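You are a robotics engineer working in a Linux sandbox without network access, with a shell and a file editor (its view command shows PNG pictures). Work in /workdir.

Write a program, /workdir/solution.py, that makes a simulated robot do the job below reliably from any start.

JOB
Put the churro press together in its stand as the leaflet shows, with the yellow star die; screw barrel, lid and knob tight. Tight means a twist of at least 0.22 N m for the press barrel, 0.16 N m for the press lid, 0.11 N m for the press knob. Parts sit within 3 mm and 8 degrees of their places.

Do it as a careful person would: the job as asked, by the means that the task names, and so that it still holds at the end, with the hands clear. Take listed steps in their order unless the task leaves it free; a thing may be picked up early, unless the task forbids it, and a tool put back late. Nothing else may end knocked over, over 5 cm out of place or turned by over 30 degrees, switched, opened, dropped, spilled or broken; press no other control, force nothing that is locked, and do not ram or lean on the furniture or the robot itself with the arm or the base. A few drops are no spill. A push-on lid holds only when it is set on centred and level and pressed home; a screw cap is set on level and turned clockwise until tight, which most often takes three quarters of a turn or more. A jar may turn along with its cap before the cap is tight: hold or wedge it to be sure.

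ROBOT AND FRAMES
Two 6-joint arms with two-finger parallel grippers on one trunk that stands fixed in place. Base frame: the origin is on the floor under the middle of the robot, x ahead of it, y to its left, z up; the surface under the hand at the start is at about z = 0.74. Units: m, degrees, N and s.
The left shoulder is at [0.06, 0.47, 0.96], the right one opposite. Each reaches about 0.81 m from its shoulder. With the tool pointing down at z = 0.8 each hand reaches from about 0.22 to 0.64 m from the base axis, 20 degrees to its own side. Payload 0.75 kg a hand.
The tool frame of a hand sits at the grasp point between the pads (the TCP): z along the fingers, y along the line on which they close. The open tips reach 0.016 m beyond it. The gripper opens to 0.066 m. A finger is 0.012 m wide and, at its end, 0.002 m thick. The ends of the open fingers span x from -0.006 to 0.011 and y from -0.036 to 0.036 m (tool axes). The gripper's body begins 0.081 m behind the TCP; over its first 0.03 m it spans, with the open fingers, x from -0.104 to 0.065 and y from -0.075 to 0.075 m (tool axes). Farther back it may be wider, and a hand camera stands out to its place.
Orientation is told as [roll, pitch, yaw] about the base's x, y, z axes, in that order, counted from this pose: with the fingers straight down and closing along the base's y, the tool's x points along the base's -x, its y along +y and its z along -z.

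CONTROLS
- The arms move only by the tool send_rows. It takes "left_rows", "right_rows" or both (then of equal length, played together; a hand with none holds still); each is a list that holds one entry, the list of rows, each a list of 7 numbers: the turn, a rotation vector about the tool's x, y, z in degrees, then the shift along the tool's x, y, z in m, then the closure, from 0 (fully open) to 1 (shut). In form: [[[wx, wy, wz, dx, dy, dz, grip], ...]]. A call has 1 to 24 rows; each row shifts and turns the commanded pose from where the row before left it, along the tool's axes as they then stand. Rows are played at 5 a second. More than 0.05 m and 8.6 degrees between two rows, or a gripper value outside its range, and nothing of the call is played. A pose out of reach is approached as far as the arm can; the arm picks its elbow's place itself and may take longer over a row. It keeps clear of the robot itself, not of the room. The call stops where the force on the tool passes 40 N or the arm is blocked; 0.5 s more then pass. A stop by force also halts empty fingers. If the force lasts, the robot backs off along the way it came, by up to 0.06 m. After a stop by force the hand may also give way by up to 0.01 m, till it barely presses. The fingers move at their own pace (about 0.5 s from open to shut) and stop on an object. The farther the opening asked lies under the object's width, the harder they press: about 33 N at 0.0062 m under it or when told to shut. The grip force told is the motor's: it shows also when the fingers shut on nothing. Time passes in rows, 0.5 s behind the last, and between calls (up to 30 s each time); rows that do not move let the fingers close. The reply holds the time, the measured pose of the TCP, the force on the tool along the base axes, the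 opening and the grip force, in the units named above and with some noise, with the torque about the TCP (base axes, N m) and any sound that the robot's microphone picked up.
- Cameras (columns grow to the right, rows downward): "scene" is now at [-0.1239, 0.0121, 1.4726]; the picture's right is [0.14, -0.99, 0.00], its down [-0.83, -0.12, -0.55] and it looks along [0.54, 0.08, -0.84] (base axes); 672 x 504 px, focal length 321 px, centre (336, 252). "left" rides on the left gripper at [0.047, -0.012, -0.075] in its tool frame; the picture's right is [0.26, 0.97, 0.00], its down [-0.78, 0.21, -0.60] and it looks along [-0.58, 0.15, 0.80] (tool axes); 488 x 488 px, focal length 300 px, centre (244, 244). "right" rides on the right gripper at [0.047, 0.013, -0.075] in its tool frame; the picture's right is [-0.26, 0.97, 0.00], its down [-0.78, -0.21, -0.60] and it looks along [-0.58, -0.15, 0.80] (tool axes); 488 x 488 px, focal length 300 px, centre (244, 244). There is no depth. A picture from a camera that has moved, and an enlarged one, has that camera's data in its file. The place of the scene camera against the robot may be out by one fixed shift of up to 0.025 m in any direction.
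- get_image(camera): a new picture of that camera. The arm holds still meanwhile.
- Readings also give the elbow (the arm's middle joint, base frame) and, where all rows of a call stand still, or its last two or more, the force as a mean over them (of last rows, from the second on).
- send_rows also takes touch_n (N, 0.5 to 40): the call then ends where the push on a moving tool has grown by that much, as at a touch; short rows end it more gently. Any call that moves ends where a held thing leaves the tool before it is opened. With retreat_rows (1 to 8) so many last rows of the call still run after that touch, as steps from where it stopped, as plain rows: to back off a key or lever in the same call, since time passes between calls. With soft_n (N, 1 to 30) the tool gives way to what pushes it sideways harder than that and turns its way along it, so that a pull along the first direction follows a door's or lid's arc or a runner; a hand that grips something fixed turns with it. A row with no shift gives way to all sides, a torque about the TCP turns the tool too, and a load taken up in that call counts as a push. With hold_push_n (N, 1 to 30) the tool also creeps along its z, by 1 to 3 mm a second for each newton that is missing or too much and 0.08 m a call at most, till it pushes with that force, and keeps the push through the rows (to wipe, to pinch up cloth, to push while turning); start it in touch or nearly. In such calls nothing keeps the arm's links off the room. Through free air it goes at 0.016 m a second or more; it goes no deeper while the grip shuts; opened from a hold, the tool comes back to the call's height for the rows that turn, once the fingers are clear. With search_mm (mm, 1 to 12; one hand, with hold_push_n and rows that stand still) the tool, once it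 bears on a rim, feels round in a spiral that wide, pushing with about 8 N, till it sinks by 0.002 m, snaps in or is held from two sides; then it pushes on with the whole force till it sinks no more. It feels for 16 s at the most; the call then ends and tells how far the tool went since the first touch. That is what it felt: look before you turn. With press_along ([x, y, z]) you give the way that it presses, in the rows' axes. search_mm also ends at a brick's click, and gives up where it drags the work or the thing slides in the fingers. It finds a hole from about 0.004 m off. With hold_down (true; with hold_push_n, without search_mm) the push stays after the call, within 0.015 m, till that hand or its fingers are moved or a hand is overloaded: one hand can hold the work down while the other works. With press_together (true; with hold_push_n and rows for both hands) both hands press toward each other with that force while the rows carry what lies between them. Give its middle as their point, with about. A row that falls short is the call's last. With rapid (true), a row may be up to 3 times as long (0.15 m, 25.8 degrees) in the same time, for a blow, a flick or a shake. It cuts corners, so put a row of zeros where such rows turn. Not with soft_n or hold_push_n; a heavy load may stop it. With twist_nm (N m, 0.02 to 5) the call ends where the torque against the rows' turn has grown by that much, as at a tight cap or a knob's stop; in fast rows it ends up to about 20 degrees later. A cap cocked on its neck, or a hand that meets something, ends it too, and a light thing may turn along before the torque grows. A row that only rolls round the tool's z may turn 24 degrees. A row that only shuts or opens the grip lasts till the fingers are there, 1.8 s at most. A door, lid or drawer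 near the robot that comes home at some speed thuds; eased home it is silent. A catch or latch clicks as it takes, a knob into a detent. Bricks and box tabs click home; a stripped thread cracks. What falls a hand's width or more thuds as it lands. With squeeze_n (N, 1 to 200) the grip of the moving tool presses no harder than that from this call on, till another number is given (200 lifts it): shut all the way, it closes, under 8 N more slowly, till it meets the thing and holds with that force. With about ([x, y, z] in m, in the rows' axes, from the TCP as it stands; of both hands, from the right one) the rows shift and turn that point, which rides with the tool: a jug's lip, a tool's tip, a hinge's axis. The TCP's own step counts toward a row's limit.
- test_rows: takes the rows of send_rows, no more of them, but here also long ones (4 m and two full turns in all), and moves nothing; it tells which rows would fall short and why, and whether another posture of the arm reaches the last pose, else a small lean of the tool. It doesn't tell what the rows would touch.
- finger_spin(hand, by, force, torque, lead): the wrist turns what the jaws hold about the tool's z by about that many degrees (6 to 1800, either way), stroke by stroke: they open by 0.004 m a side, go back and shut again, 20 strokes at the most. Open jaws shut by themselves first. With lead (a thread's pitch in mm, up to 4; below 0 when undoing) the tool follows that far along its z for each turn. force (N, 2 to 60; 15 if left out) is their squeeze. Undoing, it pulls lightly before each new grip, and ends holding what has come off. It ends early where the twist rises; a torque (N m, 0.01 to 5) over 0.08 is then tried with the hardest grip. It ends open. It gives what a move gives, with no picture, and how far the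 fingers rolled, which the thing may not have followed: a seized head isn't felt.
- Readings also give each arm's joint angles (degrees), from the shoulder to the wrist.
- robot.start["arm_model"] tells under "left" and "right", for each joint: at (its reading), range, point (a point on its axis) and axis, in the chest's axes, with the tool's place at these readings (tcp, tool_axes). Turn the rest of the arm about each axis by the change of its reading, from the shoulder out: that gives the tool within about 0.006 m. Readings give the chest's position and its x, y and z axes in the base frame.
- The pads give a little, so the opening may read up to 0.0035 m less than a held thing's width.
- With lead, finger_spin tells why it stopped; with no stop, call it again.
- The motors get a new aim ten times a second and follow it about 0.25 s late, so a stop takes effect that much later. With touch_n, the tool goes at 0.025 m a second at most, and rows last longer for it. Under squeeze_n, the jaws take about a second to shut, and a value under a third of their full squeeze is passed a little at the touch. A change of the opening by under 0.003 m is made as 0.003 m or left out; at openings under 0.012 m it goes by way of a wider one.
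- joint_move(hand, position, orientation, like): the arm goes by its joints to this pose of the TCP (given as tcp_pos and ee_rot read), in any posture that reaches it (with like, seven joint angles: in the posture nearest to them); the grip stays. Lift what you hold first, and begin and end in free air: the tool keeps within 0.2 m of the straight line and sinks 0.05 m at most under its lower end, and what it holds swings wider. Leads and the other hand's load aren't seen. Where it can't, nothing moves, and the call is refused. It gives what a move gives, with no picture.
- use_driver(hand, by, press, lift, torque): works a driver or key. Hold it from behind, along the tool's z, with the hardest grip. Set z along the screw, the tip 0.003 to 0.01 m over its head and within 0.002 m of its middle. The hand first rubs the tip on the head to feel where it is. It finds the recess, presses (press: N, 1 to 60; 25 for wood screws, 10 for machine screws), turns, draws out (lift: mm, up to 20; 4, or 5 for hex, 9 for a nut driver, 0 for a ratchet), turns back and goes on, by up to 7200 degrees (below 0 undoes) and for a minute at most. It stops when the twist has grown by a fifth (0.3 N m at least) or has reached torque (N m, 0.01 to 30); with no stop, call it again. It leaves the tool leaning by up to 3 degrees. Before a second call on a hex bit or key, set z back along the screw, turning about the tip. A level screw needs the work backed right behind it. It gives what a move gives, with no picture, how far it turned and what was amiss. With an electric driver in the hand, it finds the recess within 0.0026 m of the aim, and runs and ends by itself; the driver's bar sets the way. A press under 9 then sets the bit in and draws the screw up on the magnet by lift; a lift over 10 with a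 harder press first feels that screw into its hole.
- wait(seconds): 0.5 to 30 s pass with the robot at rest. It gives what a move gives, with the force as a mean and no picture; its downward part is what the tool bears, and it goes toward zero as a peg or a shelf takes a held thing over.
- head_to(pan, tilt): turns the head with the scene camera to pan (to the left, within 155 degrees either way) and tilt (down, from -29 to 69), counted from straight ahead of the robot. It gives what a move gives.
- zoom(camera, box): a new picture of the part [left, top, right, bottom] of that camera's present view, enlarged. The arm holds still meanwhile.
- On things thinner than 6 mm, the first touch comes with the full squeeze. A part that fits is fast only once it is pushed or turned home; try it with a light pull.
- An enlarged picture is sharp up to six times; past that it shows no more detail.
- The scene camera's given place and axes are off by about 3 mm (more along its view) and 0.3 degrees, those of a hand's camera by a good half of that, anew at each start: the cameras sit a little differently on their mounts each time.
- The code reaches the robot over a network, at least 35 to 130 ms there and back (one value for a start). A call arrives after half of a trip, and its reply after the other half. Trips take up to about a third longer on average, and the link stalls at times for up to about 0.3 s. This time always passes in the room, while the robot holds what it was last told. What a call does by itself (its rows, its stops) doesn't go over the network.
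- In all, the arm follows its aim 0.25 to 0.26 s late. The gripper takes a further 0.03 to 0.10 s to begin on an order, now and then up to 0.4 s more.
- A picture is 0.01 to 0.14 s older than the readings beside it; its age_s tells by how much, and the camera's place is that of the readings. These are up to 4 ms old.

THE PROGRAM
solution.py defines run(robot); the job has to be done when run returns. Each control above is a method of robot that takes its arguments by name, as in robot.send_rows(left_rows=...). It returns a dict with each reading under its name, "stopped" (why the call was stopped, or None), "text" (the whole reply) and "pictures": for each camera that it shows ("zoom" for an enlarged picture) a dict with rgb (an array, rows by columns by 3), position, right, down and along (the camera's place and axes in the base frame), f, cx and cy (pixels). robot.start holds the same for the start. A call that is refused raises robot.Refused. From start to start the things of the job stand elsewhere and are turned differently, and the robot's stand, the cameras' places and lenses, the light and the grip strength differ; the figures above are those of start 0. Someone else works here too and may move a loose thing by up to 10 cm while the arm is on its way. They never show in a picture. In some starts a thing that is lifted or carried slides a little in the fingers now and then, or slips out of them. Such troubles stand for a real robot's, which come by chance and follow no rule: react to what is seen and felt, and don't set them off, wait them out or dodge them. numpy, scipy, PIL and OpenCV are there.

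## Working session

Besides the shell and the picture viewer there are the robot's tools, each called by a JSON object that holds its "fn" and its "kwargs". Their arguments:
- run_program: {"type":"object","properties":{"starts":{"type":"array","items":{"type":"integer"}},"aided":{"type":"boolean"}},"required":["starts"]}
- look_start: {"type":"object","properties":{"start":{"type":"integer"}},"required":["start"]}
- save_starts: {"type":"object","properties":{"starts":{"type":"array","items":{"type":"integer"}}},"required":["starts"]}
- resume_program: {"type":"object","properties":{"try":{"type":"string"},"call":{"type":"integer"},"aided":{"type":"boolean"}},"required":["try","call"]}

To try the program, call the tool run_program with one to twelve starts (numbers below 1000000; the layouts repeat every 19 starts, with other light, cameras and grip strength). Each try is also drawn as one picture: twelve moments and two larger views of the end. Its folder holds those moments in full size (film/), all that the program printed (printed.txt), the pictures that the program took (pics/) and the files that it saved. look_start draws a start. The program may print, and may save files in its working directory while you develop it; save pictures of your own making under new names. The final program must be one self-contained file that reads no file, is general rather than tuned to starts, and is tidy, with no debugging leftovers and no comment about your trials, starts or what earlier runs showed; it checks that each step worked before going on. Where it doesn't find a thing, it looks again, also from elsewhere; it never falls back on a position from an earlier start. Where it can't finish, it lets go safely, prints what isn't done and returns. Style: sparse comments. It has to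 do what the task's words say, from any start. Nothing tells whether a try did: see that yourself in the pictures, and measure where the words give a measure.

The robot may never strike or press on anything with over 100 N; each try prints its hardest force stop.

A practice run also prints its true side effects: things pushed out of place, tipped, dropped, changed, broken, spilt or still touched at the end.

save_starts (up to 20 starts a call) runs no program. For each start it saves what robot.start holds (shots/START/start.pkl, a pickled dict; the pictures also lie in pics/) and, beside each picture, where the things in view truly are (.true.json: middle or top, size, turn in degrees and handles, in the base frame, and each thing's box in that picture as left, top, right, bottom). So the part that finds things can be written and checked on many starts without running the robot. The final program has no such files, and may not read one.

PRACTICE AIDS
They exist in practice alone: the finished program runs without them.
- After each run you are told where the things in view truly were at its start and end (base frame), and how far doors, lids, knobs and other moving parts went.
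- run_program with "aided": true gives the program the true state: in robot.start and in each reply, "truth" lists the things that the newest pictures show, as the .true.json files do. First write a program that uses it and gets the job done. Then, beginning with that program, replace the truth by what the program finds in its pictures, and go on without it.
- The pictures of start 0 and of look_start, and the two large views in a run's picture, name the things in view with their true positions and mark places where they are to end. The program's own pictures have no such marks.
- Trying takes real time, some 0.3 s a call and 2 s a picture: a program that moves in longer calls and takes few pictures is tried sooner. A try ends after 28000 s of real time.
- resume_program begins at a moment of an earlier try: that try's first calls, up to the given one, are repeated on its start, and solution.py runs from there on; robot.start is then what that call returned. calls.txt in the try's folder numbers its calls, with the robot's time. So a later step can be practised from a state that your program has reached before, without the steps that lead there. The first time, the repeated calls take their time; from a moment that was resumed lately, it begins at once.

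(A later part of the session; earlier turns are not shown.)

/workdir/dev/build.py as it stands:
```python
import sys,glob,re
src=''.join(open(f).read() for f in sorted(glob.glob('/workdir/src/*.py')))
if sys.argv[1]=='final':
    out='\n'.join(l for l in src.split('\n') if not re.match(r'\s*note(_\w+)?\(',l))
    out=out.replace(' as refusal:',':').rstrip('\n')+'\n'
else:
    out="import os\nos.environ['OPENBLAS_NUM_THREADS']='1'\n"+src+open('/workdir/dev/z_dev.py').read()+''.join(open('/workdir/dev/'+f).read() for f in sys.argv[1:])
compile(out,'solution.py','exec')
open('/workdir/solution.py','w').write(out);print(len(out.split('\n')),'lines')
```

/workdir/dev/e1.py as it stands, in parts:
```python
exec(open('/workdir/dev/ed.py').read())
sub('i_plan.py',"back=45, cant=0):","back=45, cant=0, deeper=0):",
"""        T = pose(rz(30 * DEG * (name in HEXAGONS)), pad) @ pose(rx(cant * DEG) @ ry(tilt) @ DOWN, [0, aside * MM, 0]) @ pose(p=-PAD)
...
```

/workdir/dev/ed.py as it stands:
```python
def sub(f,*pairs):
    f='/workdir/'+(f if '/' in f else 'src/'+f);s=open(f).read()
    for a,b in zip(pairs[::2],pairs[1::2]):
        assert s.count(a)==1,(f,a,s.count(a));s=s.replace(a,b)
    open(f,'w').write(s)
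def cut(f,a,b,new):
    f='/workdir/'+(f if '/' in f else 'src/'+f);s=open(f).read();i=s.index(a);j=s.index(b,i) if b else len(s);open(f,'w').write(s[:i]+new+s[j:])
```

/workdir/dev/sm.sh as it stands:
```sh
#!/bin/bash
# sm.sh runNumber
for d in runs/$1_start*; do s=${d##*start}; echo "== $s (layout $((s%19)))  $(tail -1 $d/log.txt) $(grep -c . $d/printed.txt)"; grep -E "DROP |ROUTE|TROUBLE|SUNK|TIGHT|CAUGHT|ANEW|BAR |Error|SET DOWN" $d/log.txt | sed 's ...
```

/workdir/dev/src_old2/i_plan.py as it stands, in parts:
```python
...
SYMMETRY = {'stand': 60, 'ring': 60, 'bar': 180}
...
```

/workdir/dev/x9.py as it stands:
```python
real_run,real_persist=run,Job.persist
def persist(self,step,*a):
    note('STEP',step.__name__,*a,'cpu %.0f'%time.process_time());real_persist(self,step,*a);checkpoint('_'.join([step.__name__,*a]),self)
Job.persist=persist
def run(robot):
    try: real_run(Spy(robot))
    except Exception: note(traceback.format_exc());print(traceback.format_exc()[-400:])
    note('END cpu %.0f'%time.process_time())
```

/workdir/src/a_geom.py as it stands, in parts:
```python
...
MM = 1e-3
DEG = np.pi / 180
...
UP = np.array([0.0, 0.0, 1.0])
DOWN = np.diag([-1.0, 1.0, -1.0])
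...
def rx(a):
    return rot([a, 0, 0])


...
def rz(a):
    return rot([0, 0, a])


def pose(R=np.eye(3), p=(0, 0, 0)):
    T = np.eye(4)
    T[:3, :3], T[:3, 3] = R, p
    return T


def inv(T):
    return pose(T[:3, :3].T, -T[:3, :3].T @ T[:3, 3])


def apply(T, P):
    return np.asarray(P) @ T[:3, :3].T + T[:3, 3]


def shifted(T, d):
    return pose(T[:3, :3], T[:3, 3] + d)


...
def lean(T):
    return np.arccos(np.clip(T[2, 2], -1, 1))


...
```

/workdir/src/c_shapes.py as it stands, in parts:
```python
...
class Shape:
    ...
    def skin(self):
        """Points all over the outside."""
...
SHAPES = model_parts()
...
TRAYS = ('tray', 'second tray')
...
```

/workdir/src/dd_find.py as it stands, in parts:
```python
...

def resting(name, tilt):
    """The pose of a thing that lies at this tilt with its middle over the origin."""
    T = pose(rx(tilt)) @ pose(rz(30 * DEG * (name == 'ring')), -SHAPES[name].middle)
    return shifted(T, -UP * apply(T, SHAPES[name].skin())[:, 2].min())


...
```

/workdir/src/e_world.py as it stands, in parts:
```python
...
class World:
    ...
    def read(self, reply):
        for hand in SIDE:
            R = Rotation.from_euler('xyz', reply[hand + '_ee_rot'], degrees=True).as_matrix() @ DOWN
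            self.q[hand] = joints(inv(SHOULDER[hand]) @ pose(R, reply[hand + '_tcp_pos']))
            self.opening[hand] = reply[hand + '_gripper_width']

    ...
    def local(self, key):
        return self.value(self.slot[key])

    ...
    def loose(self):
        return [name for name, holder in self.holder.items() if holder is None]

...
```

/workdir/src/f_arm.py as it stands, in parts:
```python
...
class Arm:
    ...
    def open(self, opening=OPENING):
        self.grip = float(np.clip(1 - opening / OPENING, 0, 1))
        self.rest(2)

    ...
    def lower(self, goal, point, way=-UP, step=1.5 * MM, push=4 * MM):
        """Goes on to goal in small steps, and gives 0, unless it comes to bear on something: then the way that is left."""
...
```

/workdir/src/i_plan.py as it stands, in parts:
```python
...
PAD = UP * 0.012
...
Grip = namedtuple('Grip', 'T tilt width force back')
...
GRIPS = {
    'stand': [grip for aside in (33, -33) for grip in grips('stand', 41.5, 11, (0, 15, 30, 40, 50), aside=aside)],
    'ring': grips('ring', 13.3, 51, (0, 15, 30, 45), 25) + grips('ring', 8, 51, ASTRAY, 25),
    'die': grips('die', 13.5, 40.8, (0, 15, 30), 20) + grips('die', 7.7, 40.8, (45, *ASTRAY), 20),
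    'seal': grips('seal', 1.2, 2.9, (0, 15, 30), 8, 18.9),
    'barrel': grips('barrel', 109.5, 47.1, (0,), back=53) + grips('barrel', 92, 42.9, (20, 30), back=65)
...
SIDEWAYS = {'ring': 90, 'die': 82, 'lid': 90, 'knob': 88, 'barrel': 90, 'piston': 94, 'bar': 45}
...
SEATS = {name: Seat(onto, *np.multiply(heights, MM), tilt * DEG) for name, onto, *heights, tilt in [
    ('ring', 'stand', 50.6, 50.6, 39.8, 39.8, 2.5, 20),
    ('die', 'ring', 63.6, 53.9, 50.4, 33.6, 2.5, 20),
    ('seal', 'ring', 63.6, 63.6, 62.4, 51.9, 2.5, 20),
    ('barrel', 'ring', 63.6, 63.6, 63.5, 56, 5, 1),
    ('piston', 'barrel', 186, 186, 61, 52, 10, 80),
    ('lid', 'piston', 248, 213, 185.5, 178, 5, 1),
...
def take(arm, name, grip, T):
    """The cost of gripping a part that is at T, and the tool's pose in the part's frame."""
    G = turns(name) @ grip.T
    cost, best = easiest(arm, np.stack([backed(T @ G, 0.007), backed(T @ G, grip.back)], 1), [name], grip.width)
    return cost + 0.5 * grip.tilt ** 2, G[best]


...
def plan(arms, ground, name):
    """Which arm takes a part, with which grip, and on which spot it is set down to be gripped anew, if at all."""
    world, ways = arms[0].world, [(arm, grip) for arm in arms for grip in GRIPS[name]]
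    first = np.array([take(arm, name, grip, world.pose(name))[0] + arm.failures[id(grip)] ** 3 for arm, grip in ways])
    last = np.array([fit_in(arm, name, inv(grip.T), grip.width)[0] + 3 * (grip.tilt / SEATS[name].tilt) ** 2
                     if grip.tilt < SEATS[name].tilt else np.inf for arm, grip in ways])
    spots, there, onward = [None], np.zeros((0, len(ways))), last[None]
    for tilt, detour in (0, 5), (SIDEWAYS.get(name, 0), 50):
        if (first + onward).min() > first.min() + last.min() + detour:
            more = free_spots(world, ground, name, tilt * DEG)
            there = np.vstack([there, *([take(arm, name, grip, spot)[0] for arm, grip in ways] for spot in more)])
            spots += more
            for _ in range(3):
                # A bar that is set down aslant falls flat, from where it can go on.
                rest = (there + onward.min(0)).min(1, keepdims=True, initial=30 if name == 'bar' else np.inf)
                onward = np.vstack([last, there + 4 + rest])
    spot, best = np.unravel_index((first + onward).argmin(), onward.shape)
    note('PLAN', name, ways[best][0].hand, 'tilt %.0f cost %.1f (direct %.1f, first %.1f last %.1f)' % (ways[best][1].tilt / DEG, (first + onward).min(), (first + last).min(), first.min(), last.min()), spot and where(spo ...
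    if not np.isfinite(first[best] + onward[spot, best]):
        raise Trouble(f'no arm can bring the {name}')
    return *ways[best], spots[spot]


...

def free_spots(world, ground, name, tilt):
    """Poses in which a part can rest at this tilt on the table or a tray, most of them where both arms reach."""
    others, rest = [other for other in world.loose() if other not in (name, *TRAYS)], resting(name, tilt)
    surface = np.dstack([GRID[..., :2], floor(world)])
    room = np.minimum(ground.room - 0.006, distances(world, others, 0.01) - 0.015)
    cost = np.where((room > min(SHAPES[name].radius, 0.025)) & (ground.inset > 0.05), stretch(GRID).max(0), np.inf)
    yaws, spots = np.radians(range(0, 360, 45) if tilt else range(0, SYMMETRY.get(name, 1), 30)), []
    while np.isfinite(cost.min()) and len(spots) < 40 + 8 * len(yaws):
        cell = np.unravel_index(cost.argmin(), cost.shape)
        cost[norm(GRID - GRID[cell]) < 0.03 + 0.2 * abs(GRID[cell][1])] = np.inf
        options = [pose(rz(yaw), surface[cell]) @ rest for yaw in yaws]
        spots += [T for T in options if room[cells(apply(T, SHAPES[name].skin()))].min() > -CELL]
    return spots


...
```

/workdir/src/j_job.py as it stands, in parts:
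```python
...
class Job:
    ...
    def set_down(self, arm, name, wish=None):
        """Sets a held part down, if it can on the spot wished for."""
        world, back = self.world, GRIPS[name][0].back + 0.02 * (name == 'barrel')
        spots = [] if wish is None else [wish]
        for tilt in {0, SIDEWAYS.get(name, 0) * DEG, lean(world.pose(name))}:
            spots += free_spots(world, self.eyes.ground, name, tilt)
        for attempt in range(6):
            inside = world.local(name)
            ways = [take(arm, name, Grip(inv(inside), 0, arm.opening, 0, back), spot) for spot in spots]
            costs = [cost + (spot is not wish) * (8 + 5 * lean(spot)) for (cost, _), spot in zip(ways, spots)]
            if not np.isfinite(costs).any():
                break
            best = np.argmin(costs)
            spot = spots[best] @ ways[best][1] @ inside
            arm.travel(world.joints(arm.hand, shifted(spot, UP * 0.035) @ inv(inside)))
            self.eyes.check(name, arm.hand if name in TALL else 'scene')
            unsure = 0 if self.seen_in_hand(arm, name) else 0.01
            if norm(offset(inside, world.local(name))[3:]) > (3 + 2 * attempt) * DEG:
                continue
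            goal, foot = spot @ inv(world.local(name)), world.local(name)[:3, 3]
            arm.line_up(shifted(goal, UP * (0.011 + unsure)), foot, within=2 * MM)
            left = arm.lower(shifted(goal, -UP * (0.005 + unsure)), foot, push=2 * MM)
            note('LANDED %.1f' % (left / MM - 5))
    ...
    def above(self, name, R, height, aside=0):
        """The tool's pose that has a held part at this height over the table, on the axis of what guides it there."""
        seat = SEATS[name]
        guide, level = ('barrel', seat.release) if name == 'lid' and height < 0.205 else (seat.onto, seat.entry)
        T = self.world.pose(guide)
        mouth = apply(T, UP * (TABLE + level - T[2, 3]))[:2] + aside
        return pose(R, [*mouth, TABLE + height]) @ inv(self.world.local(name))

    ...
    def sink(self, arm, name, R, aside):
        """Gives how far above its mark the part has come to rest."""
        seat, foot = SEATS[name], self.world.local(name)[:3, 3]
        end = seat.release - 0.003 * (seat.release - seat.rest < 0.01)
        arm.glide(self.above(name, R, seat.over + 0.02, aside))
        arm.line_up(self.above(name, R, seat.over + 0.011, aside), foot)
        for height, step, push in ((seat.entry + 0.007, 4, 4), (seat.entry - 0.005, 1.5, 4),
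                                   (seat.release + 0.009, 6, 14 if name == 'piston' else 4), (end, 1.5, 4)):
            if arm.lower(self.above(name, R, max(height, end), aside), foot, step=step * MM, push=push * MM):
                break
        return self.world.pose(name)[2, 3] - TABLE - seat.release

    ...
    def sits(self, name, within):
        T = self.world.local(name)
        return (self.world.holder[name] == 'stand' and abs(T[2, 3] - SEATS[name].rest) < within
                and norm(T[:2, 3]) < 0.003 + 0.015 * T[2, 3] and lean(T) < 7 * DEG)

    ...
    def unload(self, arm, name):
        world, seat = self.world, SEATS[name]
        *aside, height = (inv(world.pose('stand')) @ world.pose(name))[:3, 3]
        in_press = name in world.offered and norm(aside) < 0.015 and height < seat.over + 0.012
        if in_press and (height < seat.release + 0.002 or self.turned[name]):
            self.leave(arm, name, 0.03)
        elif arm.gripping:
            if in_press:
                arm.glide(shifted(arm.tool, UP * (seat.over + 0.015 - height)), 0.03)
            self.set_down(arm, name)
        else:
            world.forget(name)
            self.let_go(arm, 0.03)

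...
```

```bash
cd /workdir && cp -r src dev/src_old12 && python3 - <<'E'
exec(open('dev/ed.py').read())
sub('j_job.py',
'''        for height, step, push in ((seat.entry + 0.007, 4, 4), (seat.entry - 0.005, 1.5, 4),
                                   (seat.release + 0.009, 6, 14 if name == 'piston' else 4), (end, 1.5, 4)):
            if arm.lower(self.above(name, R, max(height, end), aside), foot, step=step * MM, push=push * MM):
''','''        # Once the foot is guided, steering by it would only cant the hand.
        stages = [(seat.entry + 0.007, foot, 4, 4), (seat.entry - 0.005, foot, 1.5, 4),
                  (seat.release + 0.009, PAD, 6, 20 if name == 'piston' else 4), (end, PAD, 1.5, 4)]
        for height, point, step, push in stages:
            if arm.lower(self.above(name, R, max(height, end), aside), point, step=step * MM, push=push * MM):
''',
'''        T = self.world.local(name)
        return (self.world.holder[name] == 'stand' and abs(T[2, 3] - SEATS[name].rest) < within
''','''        T, within = self.world.local(name), 0.01 if name == 'piston' else within
        return (self.world.holder[name] == 'stand' and abs(T[2, 3] - SEATS[name].rest) < within
''',
'''        if in_press and (height < seat.release + 0.002 or self.turned[name]):
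''','''        if in_press and (height < seat.release + max(seat.short - 0.003, 0.002) or self.turned[name]):
''',
'''        """Sets a held part down, if it can on the spot wished for."""
        world, back = self.world, GRIPS[name][0].back + 0.02 * (name == 'barrel')
        spots = [] if wish is None else [wish]
        for tilt in {0, SIDEWAYS.get(name, 0) * DEG, lean(world.pose(name))}:
            spots += free_spots(world, self.eyes.ground, name, tilt)
        for attempt in range(6):
            inside = world.local(name)
            ways = [take(arm, name, Grip(inv(inside), 0, arm.opening, 0, back), spot) for spot in spots]
            costs = [cost + (spot is not wish) * (8 + 5 * lean(spot)) for (cost, _), spot in zip(ways, spots)]
            if not np.isfinite(costs).any():
                break
            best = np.argmin(costs)
            spot = spots[best] @ ways[best][1] @ inside
''','''        """Sets a held part down: on the spot wished for, else wherever it rests, at the worst just as it hangs."""
        world, back = self.world, GRIPS[name][0].back + 0.02 * (name == 'barrel')
        tilts = {0, SIDEWAYS.get(name, 0) * DEG, lean(world.pose(name))}
        hanging = grounded(name, DOWN @ world.local(name)[:3, :3])
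        spots = [] if wish is None else [(wish, 0)]
        for rest, penalty in [(resting(name, tilt), 8 + 5 * tilt) for tilt in tilts] + [(hanging, 100)]:
            spots += [(spot, penalty) for spot in free_spots(world, self.eyes.ground, name, rest)]
        for attempt in range(6):
            inside = world.local(name)
            ways = [take(arm, name, Grip(inv(inside), 0, arm.opening, 0, back), spot) for spot, _ in spots]
            costs = [cost + penalty for (cost, _), (_, penalty) in zip(ways, spots)]
            if not np.isfinite(costs).any():
                break
            best = np.argmin(costs)
            spot = spots[best][0] @ ways[best][1] @ inside
''')
sub('i_plan.py',
"('piston', 'barrel', 186, 186, 61, 52, 10, 80)","('piston', 'barrel', 186, 186, 61, 52, 95, 80)",
"more = free_spots(world, ground, name, tilt * DEG)","more = free_spots(world, ground, name, resting(name, tilt * DEG))",
'''def free_spots(world, ground, name, tilt):
    """Poses in which a part can rest at this tilt on the table or a tray, most of them where both arms reach."""
    others, rest = [other for other in world.loose() if other not in (name, *TRAYS)], resting(name, tilt)
''','''def free_spots(world, ground, name, rest):
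    """Poses in which a part can rest like this on the table or a tray, most of them where both arms reach."""
    others, tilt = [other for other in world.loose() if other not in (name, *TRAYS)], lean(rest)
''')
sub('dd_find.py',
'''def resting(name, tilt):
    """The pose of a thing that lies at this tilt with its middle over the origin."""
    T = pose(rx(tilt)) @ pose(rz(30 * DEG * (name == 'ring')), -SHAPES[name].middle)
    return shifted(T, -UP * apply(T, SHAPES[name].skin())[:, 2].min())
''','''def grounded(name, R):
    """The pose of a thing that is turned by R and lies with its middle over the origin."""
    T = pose(R) @ pose(p=-SHAPES[name].middle)
    return shifted(T, -UP * apply(T, SHAPES[name].skin())[:, 2].min())


def resting(name, tilt):
    return grounded(name, rx(tilt) @ rz(30 * DEG * (name == 'ring')))
''')
E
grep -n "free_spots" src/* dev/*.py | head; grep -n "middle" src/c_shapes.py; grep -n "def lean" -A3 src/a_geom.py
```

```text
src/i_plan.py:127:            more = free_spots(world, ground, name, resting(name, tilt * DEG))
src/i_plan.py:146:def free_spots(world, ground, name, rest):
src/j_job.py:113:            spots += [(spot, penalty) for spot in free_spots(world, self.eyes.ground, name, rest)]
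dev/v1.py:11:for s in free_spots(w,g,name,0):
49:        self.middle, self.size = UP * self.height / 2, np.hypot(self.radius, self.height / 2)
104:def lean(T):
105-    return np.arccos(np.clip(T[2, 2], -1, 1))
106-
107-
```

```bash
cd /workdir && export OPENBLAS_NUM_THREADS=1 && python3 - <<'E'
exec(open('dev/ed.py').read())
sub('i_plan.py',
"    others, tilt = [other for other in world.loose() if other not in (name, *TRAYS)], lean(rest)\n",
"    others, tilted = [other for other in world.loose() if other not in (name, *TRAYS)], lean(rest) > DEG\n",
"    yaws, spots = np.radians(range(0, 360, 45) if tilt else range(0, SYMMETRY.get(name, 1), 30)), []\n",
"    yaws, spots = np.radians(range(0, 360, 45) if tilted else range(0, SYMMETRY.get(name, 1), 30)), []\n")
E
python3 dev/build.py x9.py && cat dev/v2.py && (timeout 550 python3 dev/v2.py 0 2>&1 | cut -c1-200 | tail -12)
```

```text
2146 lines
exec(open('/workdir/dev/lib.py').read())
DEV.log=open('/dev/null','w')
done=set()
for d in sorted(glob.glob('/workdir/runs/0[234]*'))[::-1]:
    s=int(d.split('start')[1])%19
    if s in done or s%2!=int(sys.argv[1]): continue
    try: j=load_job(os.path.basename(d),'prepare');f=j.eyes.focal['scene']
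    except Exception as e: continue
    fn=sorted(glob.glob(d+'/fit/*_survey.jpg'))
    if len(fn)<2: continue
    done.add(s);w=j.world;w.offered=set()
    for a in j.arms: w.q[a.hand]=a.home;a.failures=Counter()
    P=Picture(dict(rgb=cv2.imread(fn[1])[...,::-1].copy(),f=4*f,cx=(336-84)*4,cy=(252-120)*4))
    g=Ground(P,w);S=w.pose('stand');m=work_spot(w,g);w.lay('stand',shifted(S,m));S=w.pose('stand')
    out=[s,os.path.basename(d),(S[:2,3]/MM).round(),'%.3f'%stretch(S[:3,3]).min()];t=time.time()
    for name in SEATS:
        if name not in w.holder: out.append(name+'?');w.put(name,shifted(S,UP*SEATS[name].rest),1,1,'stand');continue
        txt=name+':'
        for k in range(5):
            try: a,gr,spot=plan(j.arms,g,name)
            except Trouble: txt+='FAIL';break
            txt+=a.hand[0]+'%.0f(%.1f)'%(gr.tilt/DEG,take(a,name,gr,w.pose(name))[0])
            if spot is None: c,turn=fit_in(a,name,inv(gr.T),gr.width);txt+='[%.1f]'%c;break
            w.lay(name,spot);txt+='>'
        if '>' in txt or 'FAIL' in txt or c>1.5: out.append(txt)
        w.put(name,shifted(S@turn,UP*SEATS[name].rest),1,1,'stand')
    print(*out,'%.0fs'%(time.time()-t),flush=True)
18 047_start189 [353. 156.] 0.429 barrel:l20(0.1)>l0(0.0)[0.2] lid:r15(0.5)>l0(0.4)[0.6] knob:r15(0.5)>l0(0.3)[0.5] 18s
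14 047_start185 [286. -43.] 0.483 3s
12 047_start183 [332. -43.] 0.506 barrel:r20(0.4)>r0(0.0)[0.4] lid:r0(0.4)[2.6] knob:r0(0.3)[3.3] 9s
6 047_start177 [297.  72.] 0.463 barrel:r30(0.2)>l0(0.4)[0.2] lid:r15(0.5)>l0(0.9)[0.7] knob:r30(0.4)>l0(1.0)[0.6] 21s
4 047_start175 [307. 118.] 0.430 barrel:r20(0.1)>l0(0.1)[0.2] lid:r15(0.4)>l0(0.4)[0.6] bar:r30(0.8)[2.4] knob:r0(0.4)>l0(0.6)[0.5] 16s
2 047_start173 [293. -43.] 0.486 2s
0 047_start171 [307. 118.] 0.430 barrel:r20(0.1)>l0(0.2)[0.2] lid:r0(0.5)>l0(0.4)[0.6] knob:r15(0.4)>l0(1.0)[0.4] 23s
16 044_start168 [ 290. -110.] 0.427 ring:l15(0.4)[1.6] die:l15(0.6)[1.7] barrel:r45(1.3)>r0(0.0)[0.2] 6s
10 044_start162 [340. 148.] 0.427 barrel:r60(1.3)>l0(1.5)[0.2] lid:l30(0.8)>l0(0.8)[0.6] knob:r0(0.4)>l0(1.4)[0.4] 14s
8 044_start160 [297.  76.] 0.460 barrel:r20(0.1)>l0(0.7)[0.2] lid:r0(0.4)>l0(1.3)[0.6] knob:r30(0.7)>l0(0.6)[0.6] 19s
```

{"fn": "run_program", "kwargs": {"starts": [190,191,195,198,199,200,201,203,205,206,207,208], "aided": true}}

```text
start 190: the program ran to its end; ended at 1898 s after 1404 calls; force stops 0; side effects: none; picture: runs/048_start190/film.png
truly, at the start (base frame, m): press stand middle [0.506, 0.087, 0.765], turned 68.0 degrees; nozzle ring middle [0.483, 0.27, 0.758], turned -90.0 degrees; star die middle [0.495, 0.436, 0.759], turned 73.0 degrees; sealing ring middle [0.483, 0.38, 0.756], turned -90.0 degrees; press piston middle [0.445, -0.316, 0.838], turned -177.0 degrees; handle bar middle [0.388, -0.11, 0.754], turned -90.0 degrees; press barrel middle [0.488, -0.065, 0.811], turned -90.0 degrees; press lid middle [0.483, -0.15, 0.757], turned -90.0 degrees; press knob middle [0.551, -0.167, 0.753], turned -34.0 degrees; barrel tray middle [0.438, -0.15, 0.749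], turned -90.0 degrees; flat die middle [0.393, 0.25, 0.758], turned -90.0 degrees; nozzle tray middle [0.438, 0.33, 0.749], turned -90.0 degrees; round die middle [0.393, 0.41, 0.758], turned -90.0 degrees; churro press leaflet middle [0.732, 0.056, 0.873], turned -95.0 degrees
truly, at the end (base frame, m): press stand middle [0.304, 0.116, 0.765], turned 70.0 degrees; nozzle ring middle [0.304, 0.116, 0.792], turned -171.0 degrees; handle bar middle [0.303, 0.116, 0.97], turned 70.0 degrees; press barrel middle [0.304, 0.116, 0.861], turned 60.0 degrees; press lid middle [0.304, 0.116, 0.929], turned 104.0 degrees; press knob middle [0.303, 0.117, 0.991], turned -28.0 degrees; round die middle [0.393, 0.41, 0.758], turned -90.0 degrees; nozzle tray middle [0.438, 0.33, 0.749], turned -90.0 degrees; flat die middle [0.393, 0.25, 0.758], turned -90.0 degrees
Trying again: no arm can bring the die.
Trying again: the knob is not where it was.
The press is assembled.

start 191: the program ran to its end; ended at 1570 s after 1199 calls; force stops 0; side effects: none; picture: runs/048_start191/film.png
truly, at the start (base frame, m): press stand middle [0.458, 0.028, 0.765], turned -96.0 degrees; nozzle ring middle [0.472, 0.235, 0.758], turned -54.0 degrees; star die middle [0.305, 0.298, 0.749], turned 177.0 degrees; sealing ring middle [0.483, 0.33, 0.756], turned -90.0 degrees; press piston middle [0.557, -0.294, 0.838], turned 165.0 degrees; handle bar middle [0.403, -0.188, 0.754], turned 61.0 degrees; press barrel middle [0.491, -0.102, 0.811], turned 19.0 degrees; press lid middle [0.499, -0.204, 0.757], turned 58.0 degrees; press knob middle [0.33, -0.34, 0.753], turned 135.0 degrees; flat die middle [0.393, 0.2, 0.758], turned -90.0 degrees; barrel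 tray middle [0.438, -0.2, 0.749], turned -90.0 degrees; nozzle tray middle [0.438, 0.28, 0.749], turned -90.0 degrees; round die middle [0.393, 0.36, 0.758], turned -90.0 degrees; churro press leaflet middle [0.731, 0.042, 0.873], turned -82.0 degrees
truly, at the end (base frame, m): press stand middle [0.291, 0.087, 0.765], turned -98.0 degrees; nozzle ring middle [0.291, 0.088, 0.792], turned -160.0 degrees; handle bar middle [0.291, 0.089, 0.97], turned 82.0 degrees; press barrel middle [0.291, 0.088, 0.861], turned -133.0 degrees; press lid middle [0.291, 0.088, 0.929], turned -82.0 degrees; press knob middle [0.291, 0.088, 0.991], turned -11.0 degrees; round die middle [0.394, 0.362, 0.758], turned -90.0 degrees; nozzle tray middle [0.438, 0.281, 0.749], turned -90.0 degrees; flat die middle [0.392, 0.202, 0.758], turned -90.0 degrees
The press is assembled.

start 195: the program ran to its end; ended at 1411 s after 1082 calls; force stops 0; side effects: none; picture: runs/048_start195/film.png
truly, at the start (base frame, m): press stand middle [0.373, 0.21, 0.765], turned -86.0 degrees; nozzle ring middle [0.37, 0.362, 0.758], turned 158.0 degrees; star die middle [0.355, 0.535, 0.755], turned -2.0 degrees; sealing ring middle [0.383, 0.48, 0.756], turned -90.0 degrees; press piston middle [0.386, -0.075, 0.844], turned -23.0 degrees; handle bar middle [0.288, -0.01, 0.754], turned -90.0 degrees; press barrel middle [0.339, 0.041, 0.811], turned 171.0 degrees; press lid middle [0.397, -0.224, 0.751], turned 56.0 degrees; press knob middle [0.264, -0.157, 0.759], turned -132.0 degrees; barrel tray middle [0.338, -0.05, 0.749], turned -90.0 degrees; flat die middle [0.293, 0.35, 0.758], turned -90.0 degrees; nozzle tray middle [0.338, 0.43, 0.749], turned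 -90.0 degrees; round die middle [0.293, 0.51, 0.758], turned -90.0 degrees; churro press leaflet middle [0.635, 0.152, 0.873], turned -94.0 degrees
truly, at the end (base frame, m): press stand middle [0.373, 0.21, 0.765], turned -86.0 degrees; nozzle ring middle [0.373, 0.21, 0.792], turned 91.0 degrees; press piston middle [0.373, 0.21, 0.89], turned 170.0 degrees; handle bar middle [0.373, 0.21, 0.97], turned 94.0 degrees; press barrel middle [0.373, 0.21, 0.861], turned -76.0 degrees; press lid middle [0.373, 0.21, 0.929], turned 148.0 degrees; press knob middle [0.373, 0.21, 0.991], turned 152.0 degrees; round die middle [0.293, 0.51, 0.758], turned -90.0 degrees; nozzle tray middle [0.338, 0.43, 0.749], turned -90.0 degrees; flat die middle [0.293, 0.35, 0.758], turned -90.0 degrees
truly, parts that move: front door knob turns from 0 (shut) to 55 (open) degrees: -0 at the start, -0 to -0 on the way, -0 at the end
The press is assembled.

start 198: the program ran to its end; ended at 1683 s after 1224 calls; force stops 0; side effects: none; picture: runs/048_start198/film.png
truly, at the start (base frame, m): press stand middle [0.535, 0.04, 0.765], turned 75.0 degrees; nozzle ring middle [0.487, 0.246, 0.758], turned -166.0 degrees; star die middle [0.366, 0.279, 0.756], turned 28.0 degrees; sealing ring middle [0.483, 0.33, 0.756], turned -90.0 degrees; press piston middle [0.41, -0.347, 0.838], turned 90.0 degrees; handle bar middle [0.388, -0.16, 0.754], turned -90.0 degrees; press barrel middle [0.454, -0.103, 0.811], turned 20.0 degrees; press lid middle [0.514, -0.366, 0.751], turned -124.0 degrees; press knob middle [0.304, -0.247, 0.753], turned 160.0 degrees; barrel tray middle [0.438, -0.2, 0.749], turned -90.0 degrees; flat die middle [0.393, 0.2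, 0.758], turned -90.0 degrees; nozzle tray middle [0.438, 0.28, 0.749], turned -90.0 degrees; round die middle [0.393, 0.36, 0.758], turned -90.0 degrees
truly, at the end (base frame, m): press stand middle [0.294, 0.081, 0.765], turned 77.0 degrees; nozzle ring middle [0.294, 0.082, 0.792], turned 136.0 degrees; star die middle [0.293, 0.082, 0.783], turned -46.0 degrees; handle bar middle [0.293, 0.083, 0.97], turned 77.0 degrees; press barrel middle [0.294, 0.082, 0.861], turned -165.0 degrees; press lid middle [0.294, 0.082, 0.929], turned -2.0 degrees; press knob middle [0.293, 0.082, 0.991], turned -7.0 degrees; round die middle [0.393, 0.361, 0.758], turned -90.0 degrees; nozzle tray middle [0.438, 0.281, 0.749], turned -90.0 degrees; flat die middle [0.393, 0.201, 0.758], turned -90.0 degrees
Trying again: the bar is not where it was.
The press is assembled.

start 199: the program ran to its end; ended at 1725 s after 1206 calls; force stops 0; side effects: none; picture: runs/048_start199/film.png
truly, at the start (base frame, m): press stand middle [0.411, 0.098, 0.765], turned 86.0 degrees; nozzle ring middle [0.472, 0.307, 0.758], turned -13.0 degrees; star die middle [0.372, 0.345, 0.756], turned 134.0 degrees; sealing ring middle [0.483, 0.38, 0.756], turned -90.0 degrees; press piston middle [0.363, -0.307, 0.838], turned 71.0 degrees; handle bar middle [0.386, -0.118, 0.754], turned -87.0 degrees; press barrel middle [0.453, -0.061, 0.768], turned -114.0 degrees; press lid middle [0.476, -0.17, 0.757], turned -132.0 degrees; press knob middle [0.445, -0.292, 0.753], turned 40.0 degrees; barrel tray middle [0.438, -0.15, 0.749], turned -90.0 degrees; flat die middle [0.393, 0.25, 0.758], turned -90.0 degrees; nozzle tray middle [0.438, 0.33, 0.749],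 turned -90.0 degrees; round die middle [0.393, 0.41, 0.758], turned -90.0 degrees
truly, at the end (base frame, m): press stand middle [0.319, 0.133, 0.765], turned 88.0 degrees; nozzle ring middle [0.319, 0.133, 0.792], turned -35.0 degrees; star die middle [0.319, 0.133, 0.783], turned 38.0 degrees; handle bar middle [0.32, 0.132, 0.97], turned 88.0 degrees; press barrel middle [0.319, 0.133, 0.861], turned 106.0 degrees; press lid middle [0.319, 0.133, 0.929], turned 15.0 degrees; press knob middle [0.319, 0.132, 0.991], turned -58.0 degrees; round die middle [0.394, 0.411, 0.758], turned -91.0 degrees; nozzle tray middle [0.438, 0.331, 0.749], turned -91.0 degrees; flat die middle [0.392, 0.251, 0.758], turned -91.0 degrees
The press is assembled.

start 200: the program ran to its end; ended at 1611 s after 1181 calls; force stops 0; side effects: none; picture: runs/048_start200/film.png
truly, at the start (base frame, m): press stand middle [0.341, 0.147, 0.765], turned -69.0 degrees; nozzle ring middle [0.383, 0.32, 0.758], turned -90.0 degrees; star die middle [0.293, 0.38, 0.758], turned -90.0 degrees; sealing ring middle [0.383, 0.43, 0.756], turned -90.0 degrees; press piston middle [0.208, -0.12, 0.838], turned -11.0 degrees; handle bar middle [0.226, 0.018, 0.748], turned -89.0 degrees; press barrel middle [0.317, -0.01, 0.768], turned 172.0 degrees; press lid middle [0.383, -0.1, 0.757], turned -90.0 degrees; press knob middle [0.42, -0.216, 0.759], turned 155.0 degrees; flat die middle [0.293, 0.3, 0.758], turned -90.0 degrees; barrel tray middle [0.338, -0.1, 0.749], turned -90.0 degrees; nozzle tray middle [0.338, 0.38, 0.749], turned -90.0 degrees; round die middle [0.293, 0.46, 0.758], turned -90.0 degrees; churro press leaflet middle [0.638, 0.14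, 0.873], turned -90.0 degrees
truly, at the end (base frame, m): press stand middle [0.341, 0.147, 0.765], turned -69.0 degrees; nozzle ring middle [0.341, 0.147, 0.792], turned -132.0 degrees; handle bar middle [0.34, 0.147, 0.97], turned 112.0 degrees; press barrel middle [0.341, 0.147, 0.861], turned -67.0 degrees; press lid middle [0.341, 0.147, 0.929], turned -41.0 degrees; press knob middle [0.341, 0.147, 0.991], turned -143.0 degrees; round die middle [0.294, 0.463, 0.758], turned -90.0 degrees; nozzle tray middle [0.34, 0.384, 0.749], turned -90.0 degrees; flat die middle [0.294, 0.303, 0.758], turned -90.0 degrees; yellow t-shirt middle [0.591, 0.618, 0.777], its own corners (two of the hem, then the upper outer ends) [[0.588, 0.622, 0.769], [0.597, 0.613, 0.746], [0.613, 0.687, 0.746], [0.602, 0.538, 0.766]], the middle of its top edge [0.653, 0.622, 0.75], 21% lying open
The press is assembled.

start 201: the program ran to its end; ended at 1080 s after 525 calls; force stops 0; side effects: none; picture: runs/048_start201/film.png
truly, at the start (base frame, m): press stand middle [0.577, 0.028, 0.765], turned 80.0 degrees; nozzle ring middle [0.533, 0.22, 0.758], turned -90.0 degrees; star die middle [0.375, 0.299, 0.75], turned 126.0 degrees; sealing ring middle [0.533, 0.33, 0.756], turned -90.0 degrees; press piston middle [0.581, -0.374, 0.838], turned 49.0 degrees; handle bar middle [0.438, -0.16, 0.754], turned -90.0 degrees; press barrel middle [0.56, -0.107, 0.811], turned -117.0 degrees; press lid middle [0.51, -0.233, 0.757], turned 108.0 degrees; press knob middle [0.362, -0.275, 0.753], turned -176.0 degrees; flat die middle [0.443, 0.2, 0.758], turned -90.0 degrees; nozzle tray middle [0.488, 0.28, 0.749], turned -90.0 degrees; barrel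 tray middle [0.488, -0.2, 0.749], turned -90.0 degrees; round die middle [0.443, 0.36, 0.758], turned -90.0 degrees
truly, at the end (base frame, m): press stand middle [0.338, 0.077, 0.765], turned 82.0 degrees; nozzle ring middle [0.339, 0.077, 0.792], turned -158.0 degrees; star die middle [0.339, 0.078, 0.783], turned 146.0 degrees; sealing ring middle [0.339, 0.076, 0.794], turned -155.0 degrees; press piston middle [0.581, -0.374, 0.838], turned 49.0 degrees; handle bar middle [0.438, -0.16, 0.754], turned -90.0 degrees; press barrel middle [0.559, -0.108, 0.811], turned -118.0 degrees; press lid middle [0.51, -0.233, 0.757], turned 108.0 degrees; press knob middle [0.362, -0.275, 0.753], turned -176.0 degrees; round die middle [0.443, 0.36, 0.758], turned -90.0 degrees; nozzle tray middle [0.488, 0.28, 0.749], turned -90.0 degrees
truly, parts that move: left hall console drawer slides from 0 (shut) to 125 (open) mm: 0 at the start, 0 to 0 on the way, 0 at the end
Trying again: the barrel did not come along.
Trying again: the barrel did not come along.
Trying again: the barrel is not where it was.
Trying again: the barrel is not where it was.
Trying again: the barrel is not where it was.
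Trying again: the barrel is not where it was.
Trying again: the barrel is not where it was.
Trying again: the barrel is not where it was.
Trying again: the barrel is not where it was.
Trying again: the barrel is not where it was.
Trying again: the barrel is not where it was.
Stopped: the barrel is not where it was. Not done: fit the barrel, fit the piston, fit the lid, fit the bar, fit the knob, square the bar.

start 203: the program ran to its end; ended at 1677 s after 1227 calls; force stops 0; side effects: none; picture: runs/048_start203/film.png
truly, at the start (base frame, m): press stand middle [0.481, 0.143, 0.765], turned 177.0 degrees; nozzle ring middle [0.454, 0.318, 0.758], turned 14.0 degrees; star die middle [0.259, 0.412, 0.749], turned -107.0 degrees; sealing ring middle [0.433, 0.43, 0.756], turned -90.0 degrees; press piston middle [0.321, -0.193, 0.844], turned 56.0 degrees; handle bar middle [0.341, -0.07, 0.754], turned -90.0 degrees; press barrel middle [0.443, -0.051, 0.811], turned -90.0 degrees; press lid middle [0.401, -0.176, 0.757], turned 103.0 degrees; press knob middle [0.256, -0.174, 0.753], turned -53.0 degrees; flat die middle [0.343, 0.3, 0.758], turned -90.0 degrees; barrel tray middle [0.393, -0.136, 0.749], turned -90.0 degrees; nozzle tray middle [0.388, 0.38, 0.749], turned -90.0 degrees; round die middle [0.343, 0.46, 0.758], turned -90.0 degrees; churro press leaflet middle [0.682, 0.106, 0.873], turned -87.0 degrees
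truly, at the end (base frame, m): press stand middle [0.37, 0.17, 0.765], turned 178.0 degrees; nozzle ring middle [0.37, 0.169, 0.792], turned -3.0 degrees; press piston middle [0.37, 0.169, 0.89], turned -19.0 degrees; handle bar middle [0.371, 0.17, 0.97], turned 178.0 degrees; press barrel middle [0.37, 0.169, 0.861], turned 108.0 degrees; press lid middle [0.37, 0.169, 0.929], turned -178.0 degrees; press knob middle [0.37, 0.169, 0.991], turned -11.0 degrees; round die middle [0.343, 0.46, 0.758], turned -90.0 degrees; nozzle tray middle [0.388, 0.38, 0.749], turned -90.0 degrees; flat die middle [0.343, 0.3, 0.758], turned -90.0 degrees
Trying again: the seal does not sit right.
Trying again: the lid is not where it was.
The press is assembled.

start 205: the program ran to its end; ended at 1655 s after 1142 calls; force stops 0; side effects: none; picture: runs/048_start205/film.png
truly, at the start (base frame, m): press stand middle [0.504, 0.001, 0.765], turned -81.0 degrees; nozzle ring middle [0.494, 0.212, 0.758], turned 95.0 degrees; star die middle [0.385, 0.23, 0.758], turned -90.0 degrees; sealing ring middle [0.475, 0.279, 0.756], turned -90.0 degrees; press piston middle [0.51, -0.423, 0.838], turned 179.0 degrees; handle bar middle [0.388, -0.21, 0.754], turned -90.0 degrees; press barrel middle [0.469, -0.173, 0.768], turned -148.0 degrees; press lid middle [0.371, -0.432, 0.751], turned -16.0 degrees; press knob middle [0.278, -0.313, 0.753], turned 152.0 degrees; flat die middle [0.384, 0.15, 0.758], turned -90.0 degrees; barrel tray middle [0.438, -0.25, 0.749], turned -90.0 degrees; nozzle tray middle [0.43, 0.229, 0.749], turned -90.0 degrees; round die middle [0.385, 0.31, 0.758], turned -90.0 degrees; churro press leaflet middle [0.733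, -0.069, 0.873], turned -98.0 degrees
truly, at the end (base frame, m): press stand middle [0.293, -0.061, 0.765], turned -80.0 degrees; nozzle ring middle [0.293, -0.062, 0.792], turned 39.0 degrees; press piston middle [0.292, -0.062, 0.89], turned 52.0 degrees; handle bar middle [0.292, -0.063, 0.97], turned -80.0 degrees; press barrel middle [0.293, -0.062, 0.861], turned -79.0 degrees; press lid middle [0.293, -0.062, 0.929], turned 118.0 degrees; press knob middle [0.292, -0.062, 0.991], turned 140.0 degrees; round die middle [0.385, 0.31, 0.758], turned -90.0 degrees; barrel tray middle [0.439, -0.253, 0.749], turned -89.0 degrees; nozzle tray middle [0.43, 0.23, 0.749], turned -90.0 degrees
The press is assembled.

start 206: the program ran to its end; ended at 1562 s after 1175 calls; force stops 0; side effects: none; picture: runs/048_start206/film.png
truly, at the start (base frame, m): press stand middle [0.46, 0.046, 0.765], turned -88.0 degrees; nozzle ring middle [0.476, 0.254, 0.758], turned -1.0 degrees; star die middle [0.322, 0.311, 0.75], turned -53.0 degrees; sealing ring middle [0.482, 0.326, 0.756], turned -90.0 degrees; press piston middle [0.517, -0.383, 0.838], turned -6.0 degrees; handle bar middle [0.402, -0.166, 0.754], turned 50.0 degrees; press barrel middle [0.491, -0.17, 0.768], turned 95.0 degrees; press lid middle [0.412, -0.386, 0.751], turned -123.0 degrees; press knob middle [0.494, -0.248, 0.759], turned -110.0 degrees; barrel tray middle [0.438, -0.2, 0.749], turned -90.0 degrees; flat die middle [0.393, 0.196, 0.758], turned -90.0 degrees; nozzle tray middle [0.437, 0.276, 0.749], turned -90.0 degrees; round die middle [0.392, 0.356, 0.758], turned -90.0 degrees
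truly, at the end (base frame, m): press stand middle [0.286, 0.079, 0.765], turned -88.0 degrees; nozzle ring middle [0.286, 0.079, 0.792], turned -90.0 degrees; star die middle [0.286, 0.08, 0.783], turned -22.0 degrees; press piston middle [0.287, 0.08, 0.89], turned -75.0 degrees; handle bar middle [0.287, 0.08, 0.97], turned -88.0 degrees; press barrel middle [0.286, 0.079, 0.861], turned 6.0 degrees; press lid middle [0.286, 0.079, 0.929], turned -53.0 degrees; press knob middle [0.287, 0.08, 0.991], turned 138.0 degrees; round die middle [0.393, 0.36, 0.758], turned -91.0 degrees; nozzle tray middle [0.437, 0.28, 0.749], turned -91.0 degrees; flat die middle [0.391, 0.2, 0.758], turned -91.0 degrees
The press is assembled.

start 207: the program ran to its end; ended at 1686 s after 1191 calls; force stops 0; side effects: none; picture: runs/048_start207/film.png
truly, at the start (base frame, m): press stand middle [0.524, 0.131, 0.765], turned 180.0 degrees; nozzle ring middle [0.534, 0.341, 0.758], turned -135.0 degrees; star die middle [0.443, 0.38, 0.758], turned -90.0 degrees; sealing ring middle [0.533, 0.43, 0.756], turned -90.0 degrees; press piston middle [0.4, -0.286, 0.838], turned 18.0 degrees; handle bar middle [0.438, -0.06, 0.754], turned -90.0 degrees; press barrel middle [0.559, -0.001, 0.811], turned 14.0 degrees; press lid middle [0.535, -0.117, 0.757], turned 25.0 degrees; press knob middle [0.322, -0.234, 0.753], turned 66.0 degrees; barrel tray middle [0.488, -0.1, 0.749], turned -90.0 degrees; flat die middle [0.443, 0.3, 0.758], turned -90.0 degrees; nozzle tray middle [0.488, 0.38, 0.749], turned -90.0 degrees
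truly, at the end (base frame, m): press stand middle [0.371, 0.177, 0.765], turned 180.0 degrees; nozzle ring middle [0.371, 0.177, 0.792], turned 177.0 degrees; press piston middle [0.37, 0.177, 0.89], turned -119.0 degrees; handle bar middle [0.37, 0.177, 0.97], turned 180.0 degrees; press barrel middle [0.371, 0.177, 0.861], turned 2.0 degrees; press lid middle [0.371, 0.177, 0.929], turned -152.0 degrees; press knob middle [0.37, 0.177, 0.991], turned -14.0 degrees; round die middle [0.442, 0.46, 0.758], turned -90.0 degrees; flat die middle [0.442, 0.3, 0.758], turned -90.0 degrees; nozzle tray middle [0.487, 0.38, 0.749], turned -90.0 degrees
Trying again: the bar is not where it was.
The press is assembled.

start 208: the program ran to its end; ended at 1560 s after 1164 calls; force stops 0; side effects: none; picture: runs/048_start208/film.png
truly, at the start (base frame, m): press stand middle [0.367, 0.139, 0.765], turned -20.0 degrees; nozzle ring middle [0.419, 0.36, 0.758], turned -162.0 degrees; star die middle [0.343, 0.38, 0.758], turned -90.0 degrees; sealing ring middle [0.433, 0.43, 0.756], turned -90.0 degrees; press piston middle [0.507, -0.199, 0.838], turned -159.0 degrees; handle bar middle [0.338, -0.06, 0.754], turned -90.0 degrees; press barrel middle [0.431, 0.002, 0.811], turned -146.0 degrees; press lid middle [0.466, -0.284, 0.751], turned 160.0 degrees; press knob middle [0.305, -0.174, 0.759], turned -26.0 degrees; flat die middle [0.343, 0.3, 0.758], turned -90.0 degrees; barrel tray middle [0.388, -0.1, 0.749], turned -90.0 degrees; nozzle tray middle [0.388, 0.38, 0.749], turned -90.0 degrees; churro press leaflet middle [0.687, 0.09, 0.873], turned -100.0 degrees; round die middle [0.343, 0.46, 0.758], turned -90.0 degrees
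truly, at the end (base frame, m): press stand middle [0.347, 0.155, 0.765], turned -21.0 degrees; nozzle ring middle [0.347, 0.155, 0.792], turned 157.0 degrees; press piston middle [0.347, 0.155, 0.89], turned -35.0 degrees; handle bar middle [0.347, 0.155, 0.97], turned 160.0 degrees; press barrel middle [0.347, 0.155, 0.861], turned 31.0 degrees; press lid middle [0.347, 0.155, 0.929], turned 9.0 degrees; press knob middle [0.347, 0.155, 0.991], turned -53.0 degrees; round die middle [0.342, 0.46, 0.758], turned -90.0 degrees; nozzle tray middle [0.387, 0.38, 0.749], turned -90.0 degrees; flat die middle [0.342, 0.3, 0.758], turned -90.0 degrees
truly, parts that move: front door knob turns from 0 (shut) to 55 (open) degrees: -0 at the start, -0 to -0 on the way, -0 at the end; front door latch bolt slides from 0 (shut) to 13 (open) mm: -0 at the start, -0 to -0 on the way, -0 at the end
The press is assembled.
```

```bash
cd /workdir && dev/sm.sh 048 | cut -c1-520; grep -n "STEP mount barrel" runs/048_start201/log.txt
```

```text
== 190 (layout 0)  1404  1898 END cpu 153 3
205 ring 0.3;218 !! no arm can bring the die @fetch>plan;265 die 1.8;311 seal 1.0;356 relay;400 barrel 0.5;502 TIGHT barrel;551 piston 121.0;603 piston -2.8;649 relay;702 lid 28.4;732 lid 28.6;762 lid 28.4;791 lid 28.2;834 lid -0.0;929 TIGHT lid;980 bar 22.3;1018 bar -3.0;1035 !! the knob is not where it was @pick>hover;1081 relay;1133 knob 0.1;1137 CAUGHT True;1344 TIGHT knob;1355 BAR askew -86.5;1376 BAR askew 9.4;1397 BAR askew 0.0;
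== 191 (layout 1)  1199  1570 END cpu 132 1
177 ring 0.2;234 die 0.4;281 seal 1.1;327 relay;369 barrel 0.6;469 TIGHT barrel;552 piston -4.4;596 relay;664 lid -0.1;775 TIGHT lid;836 bar -0.3;884 relay;936 knob -0.4;940 CAUGHT True;1133 TIGHT knob;1144 BAR askew -88.1;1169 BAR askew 9.5;1192 BAR askew 0.2;
== 195 (layout 5)  1082  1411 END cpu 109 1
119 ring 0.0;175 die 0.4;222 seal 0.3;273 barrel 0.6;369 TIGHT barrel;443 piston -3.1;491 relay;559 lid 0.0;656 TIGHT lid;713 bar -2.8;758 relay;811 knob -0.3;815 CAUGHT True;1018 TIGHT knob;1029 BAR askew -67.3;1052 BAR askew 11.5;1075 BAR askew -0.0;
== 198 (layout 8)  1224  1683 END cpu 136 2
185 ring -0.4;237 die 0.3;287 seal 0.9;334 relay;378 barrel 0.3;491 TIGHT barrel;568 piston -3.2;612 relay;681 lid -0.6;773 TIGHT lid;786 !! the bar is not where it was @pick>hover;848 bar -0.4;899 relay;950 knob -0.4;954 CAUGHT True;1159 TIGHT knob;1171 BAR askew -56.4;1195 BAR askew 13.4;1218 BAR askew -0.2;
== 199 (layout 9)  1206  1725 END cpu 147 1
151 ring -0.1;201 die 0.0;248 seal 0.8;296 relay;342 barrel -0.2;453 TIGHT barrel;540 piston -0.1;585 relay;651 lid 0.1;762 TIGHT lid;802 bar 31.3;838 bar -0.6;882 relay;890 ROUTE relaxed 0.6 0.4;907 ROUTE relaxed 0.6 0;940 knob -0.2;944 CAUGHT True;1146 TIGHT knob;1157 BAR askew -53.5;1179 BAR askew 12.9;1200 BAR askew 0.1;
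== 200 (layout 10)  1181  1611 END cpu 197 1
145 ring -0.3;198 die 1.1;248 seal 0.8;296 relay;340 barrel -0.0;434 TIGHT barrel;511 piston -3.3;555 relay;613 lid 28.0;654 lid -0.2;749 TIGHT lid;760 ROUTE relaxed 0.6 0;809 bar -2.8;857 relay;857 ROUTE relaxed 0.6 0;913 knob -0.2;917 CAUGHT True;1115 TIGHT knob;1126 BAR askew -51.2;1151 BAR askew 13.2;1174 BAR askew 1.1;
== 201 (layout 11)   525  1080 END cpu 429 12
162 ring 0.2;210 die 0.2;257 seal 1.8;295 !! the barrel did not come along @fetch>pick;332 !! the barrel did not come along @fetch>pick;348 !! the barrel is not where it was @pick>hover;361 !! the barrel is not where it was @pick>hover;381 !! the barrel is not where it was @pick>hover;403 !! the barrel is not where it was @pick>hover;423 !! the barrel is not where it was @pick>hover;442 !! the barrel is not where it was @pick>hover;462 !! the barrel is not where it was @pick>hover;483 !! the barrel is not where it 
== 203 (layout 13)  1227  1677 END cpu 141 3
156 ring 0.2;209 die 0.2;256 seal -0.5;262 !! the seal does not sit right @ mount:1980 > inspect:1873;369 relay;415 barrel 0.5;514 TIGHT barrel;588 piston -2.6;603 !! the lid is not where it was @pick>hover;644 relay;712 lid -0.3;804 TIGHT lid;867 bar -2.5;911 relay;960 knob -0.3;964 CAUGHT True;1161 TIGHT knob;1173 BAR askew -36.0;1198 BAR askew 15.4;1220 BAR askew -0.1;
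== 205 (layout 15)  1142  1655 END cpu 126 1
186 ring 0.5;240 die 2.4;293 seal 1.3;340 relay;388 barrel -0.1;481 TIGHT barrel;560 piston -2.8;634 lid 2.8;741 TIGHT lid;810 bar -2.6;866 knob 0.1;870 CAUGHT True;1074 TIGHT knob;1086 BAR askew 88.8;1117 BAR askew 9.0;1138 BAR askew 0.3;
== 206 (layout 16)  1175  1562 END cpu 144 1
169 ring -0.5;221 die 1.2;266 seal 1.2;312 relay;356 barrel -0.3;448 TIGHT barrel;528 piston -3.3;573 relay;640 lid -0.4;744 TIGHT lid;803 bar -0.3;850 relay;903 knob -0.1;907 CAUGHT True;1109 TIGHT knob;1120 BAR askew -49.3;1146 BAR askew 13.6;1169 BAR askew 0.3;
== 207 (layout 17)  1191  1686 END cpu 159 2
45 !! the bar is not where it was @ prepare:1596 > calibrate:1348;167 ring 0.3;223 die 0.6;269 seal 1.2;316 relay;361 barrel 0.9;454 TIGHT barrel;497 relay;574 piston -2.9;618 relay;682 lid 0.2;773 TIGHT lid;836 bar -1.5;879 relay;927 knob -0.2;931 CAUGHT True;1126 TIGHT knob;1137 BAR askew -54.5;1161 BAR askew 13.3;1184 BAR askew 0.0;
== 208 (layout 18)  1164  1560 END cpu 136 1
140 ring -0.3;192 die 0.2;240 seal 0.7;302 relay;349 barrel 0.2;446 TIGHT barrel;523 piston -2.8;571 relay;642 lid -0.2;732 TIGHT lid;792 bar -2.7;839 relay;894 knob -0.5;898 CAUGHT True;1098 TIGHT knob;1109 BAR askew -52.1;1134 BAR askew 13.0;1158 BAR askew 0.1;
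306: 263   394 STEP mount barrel cpu 53
```

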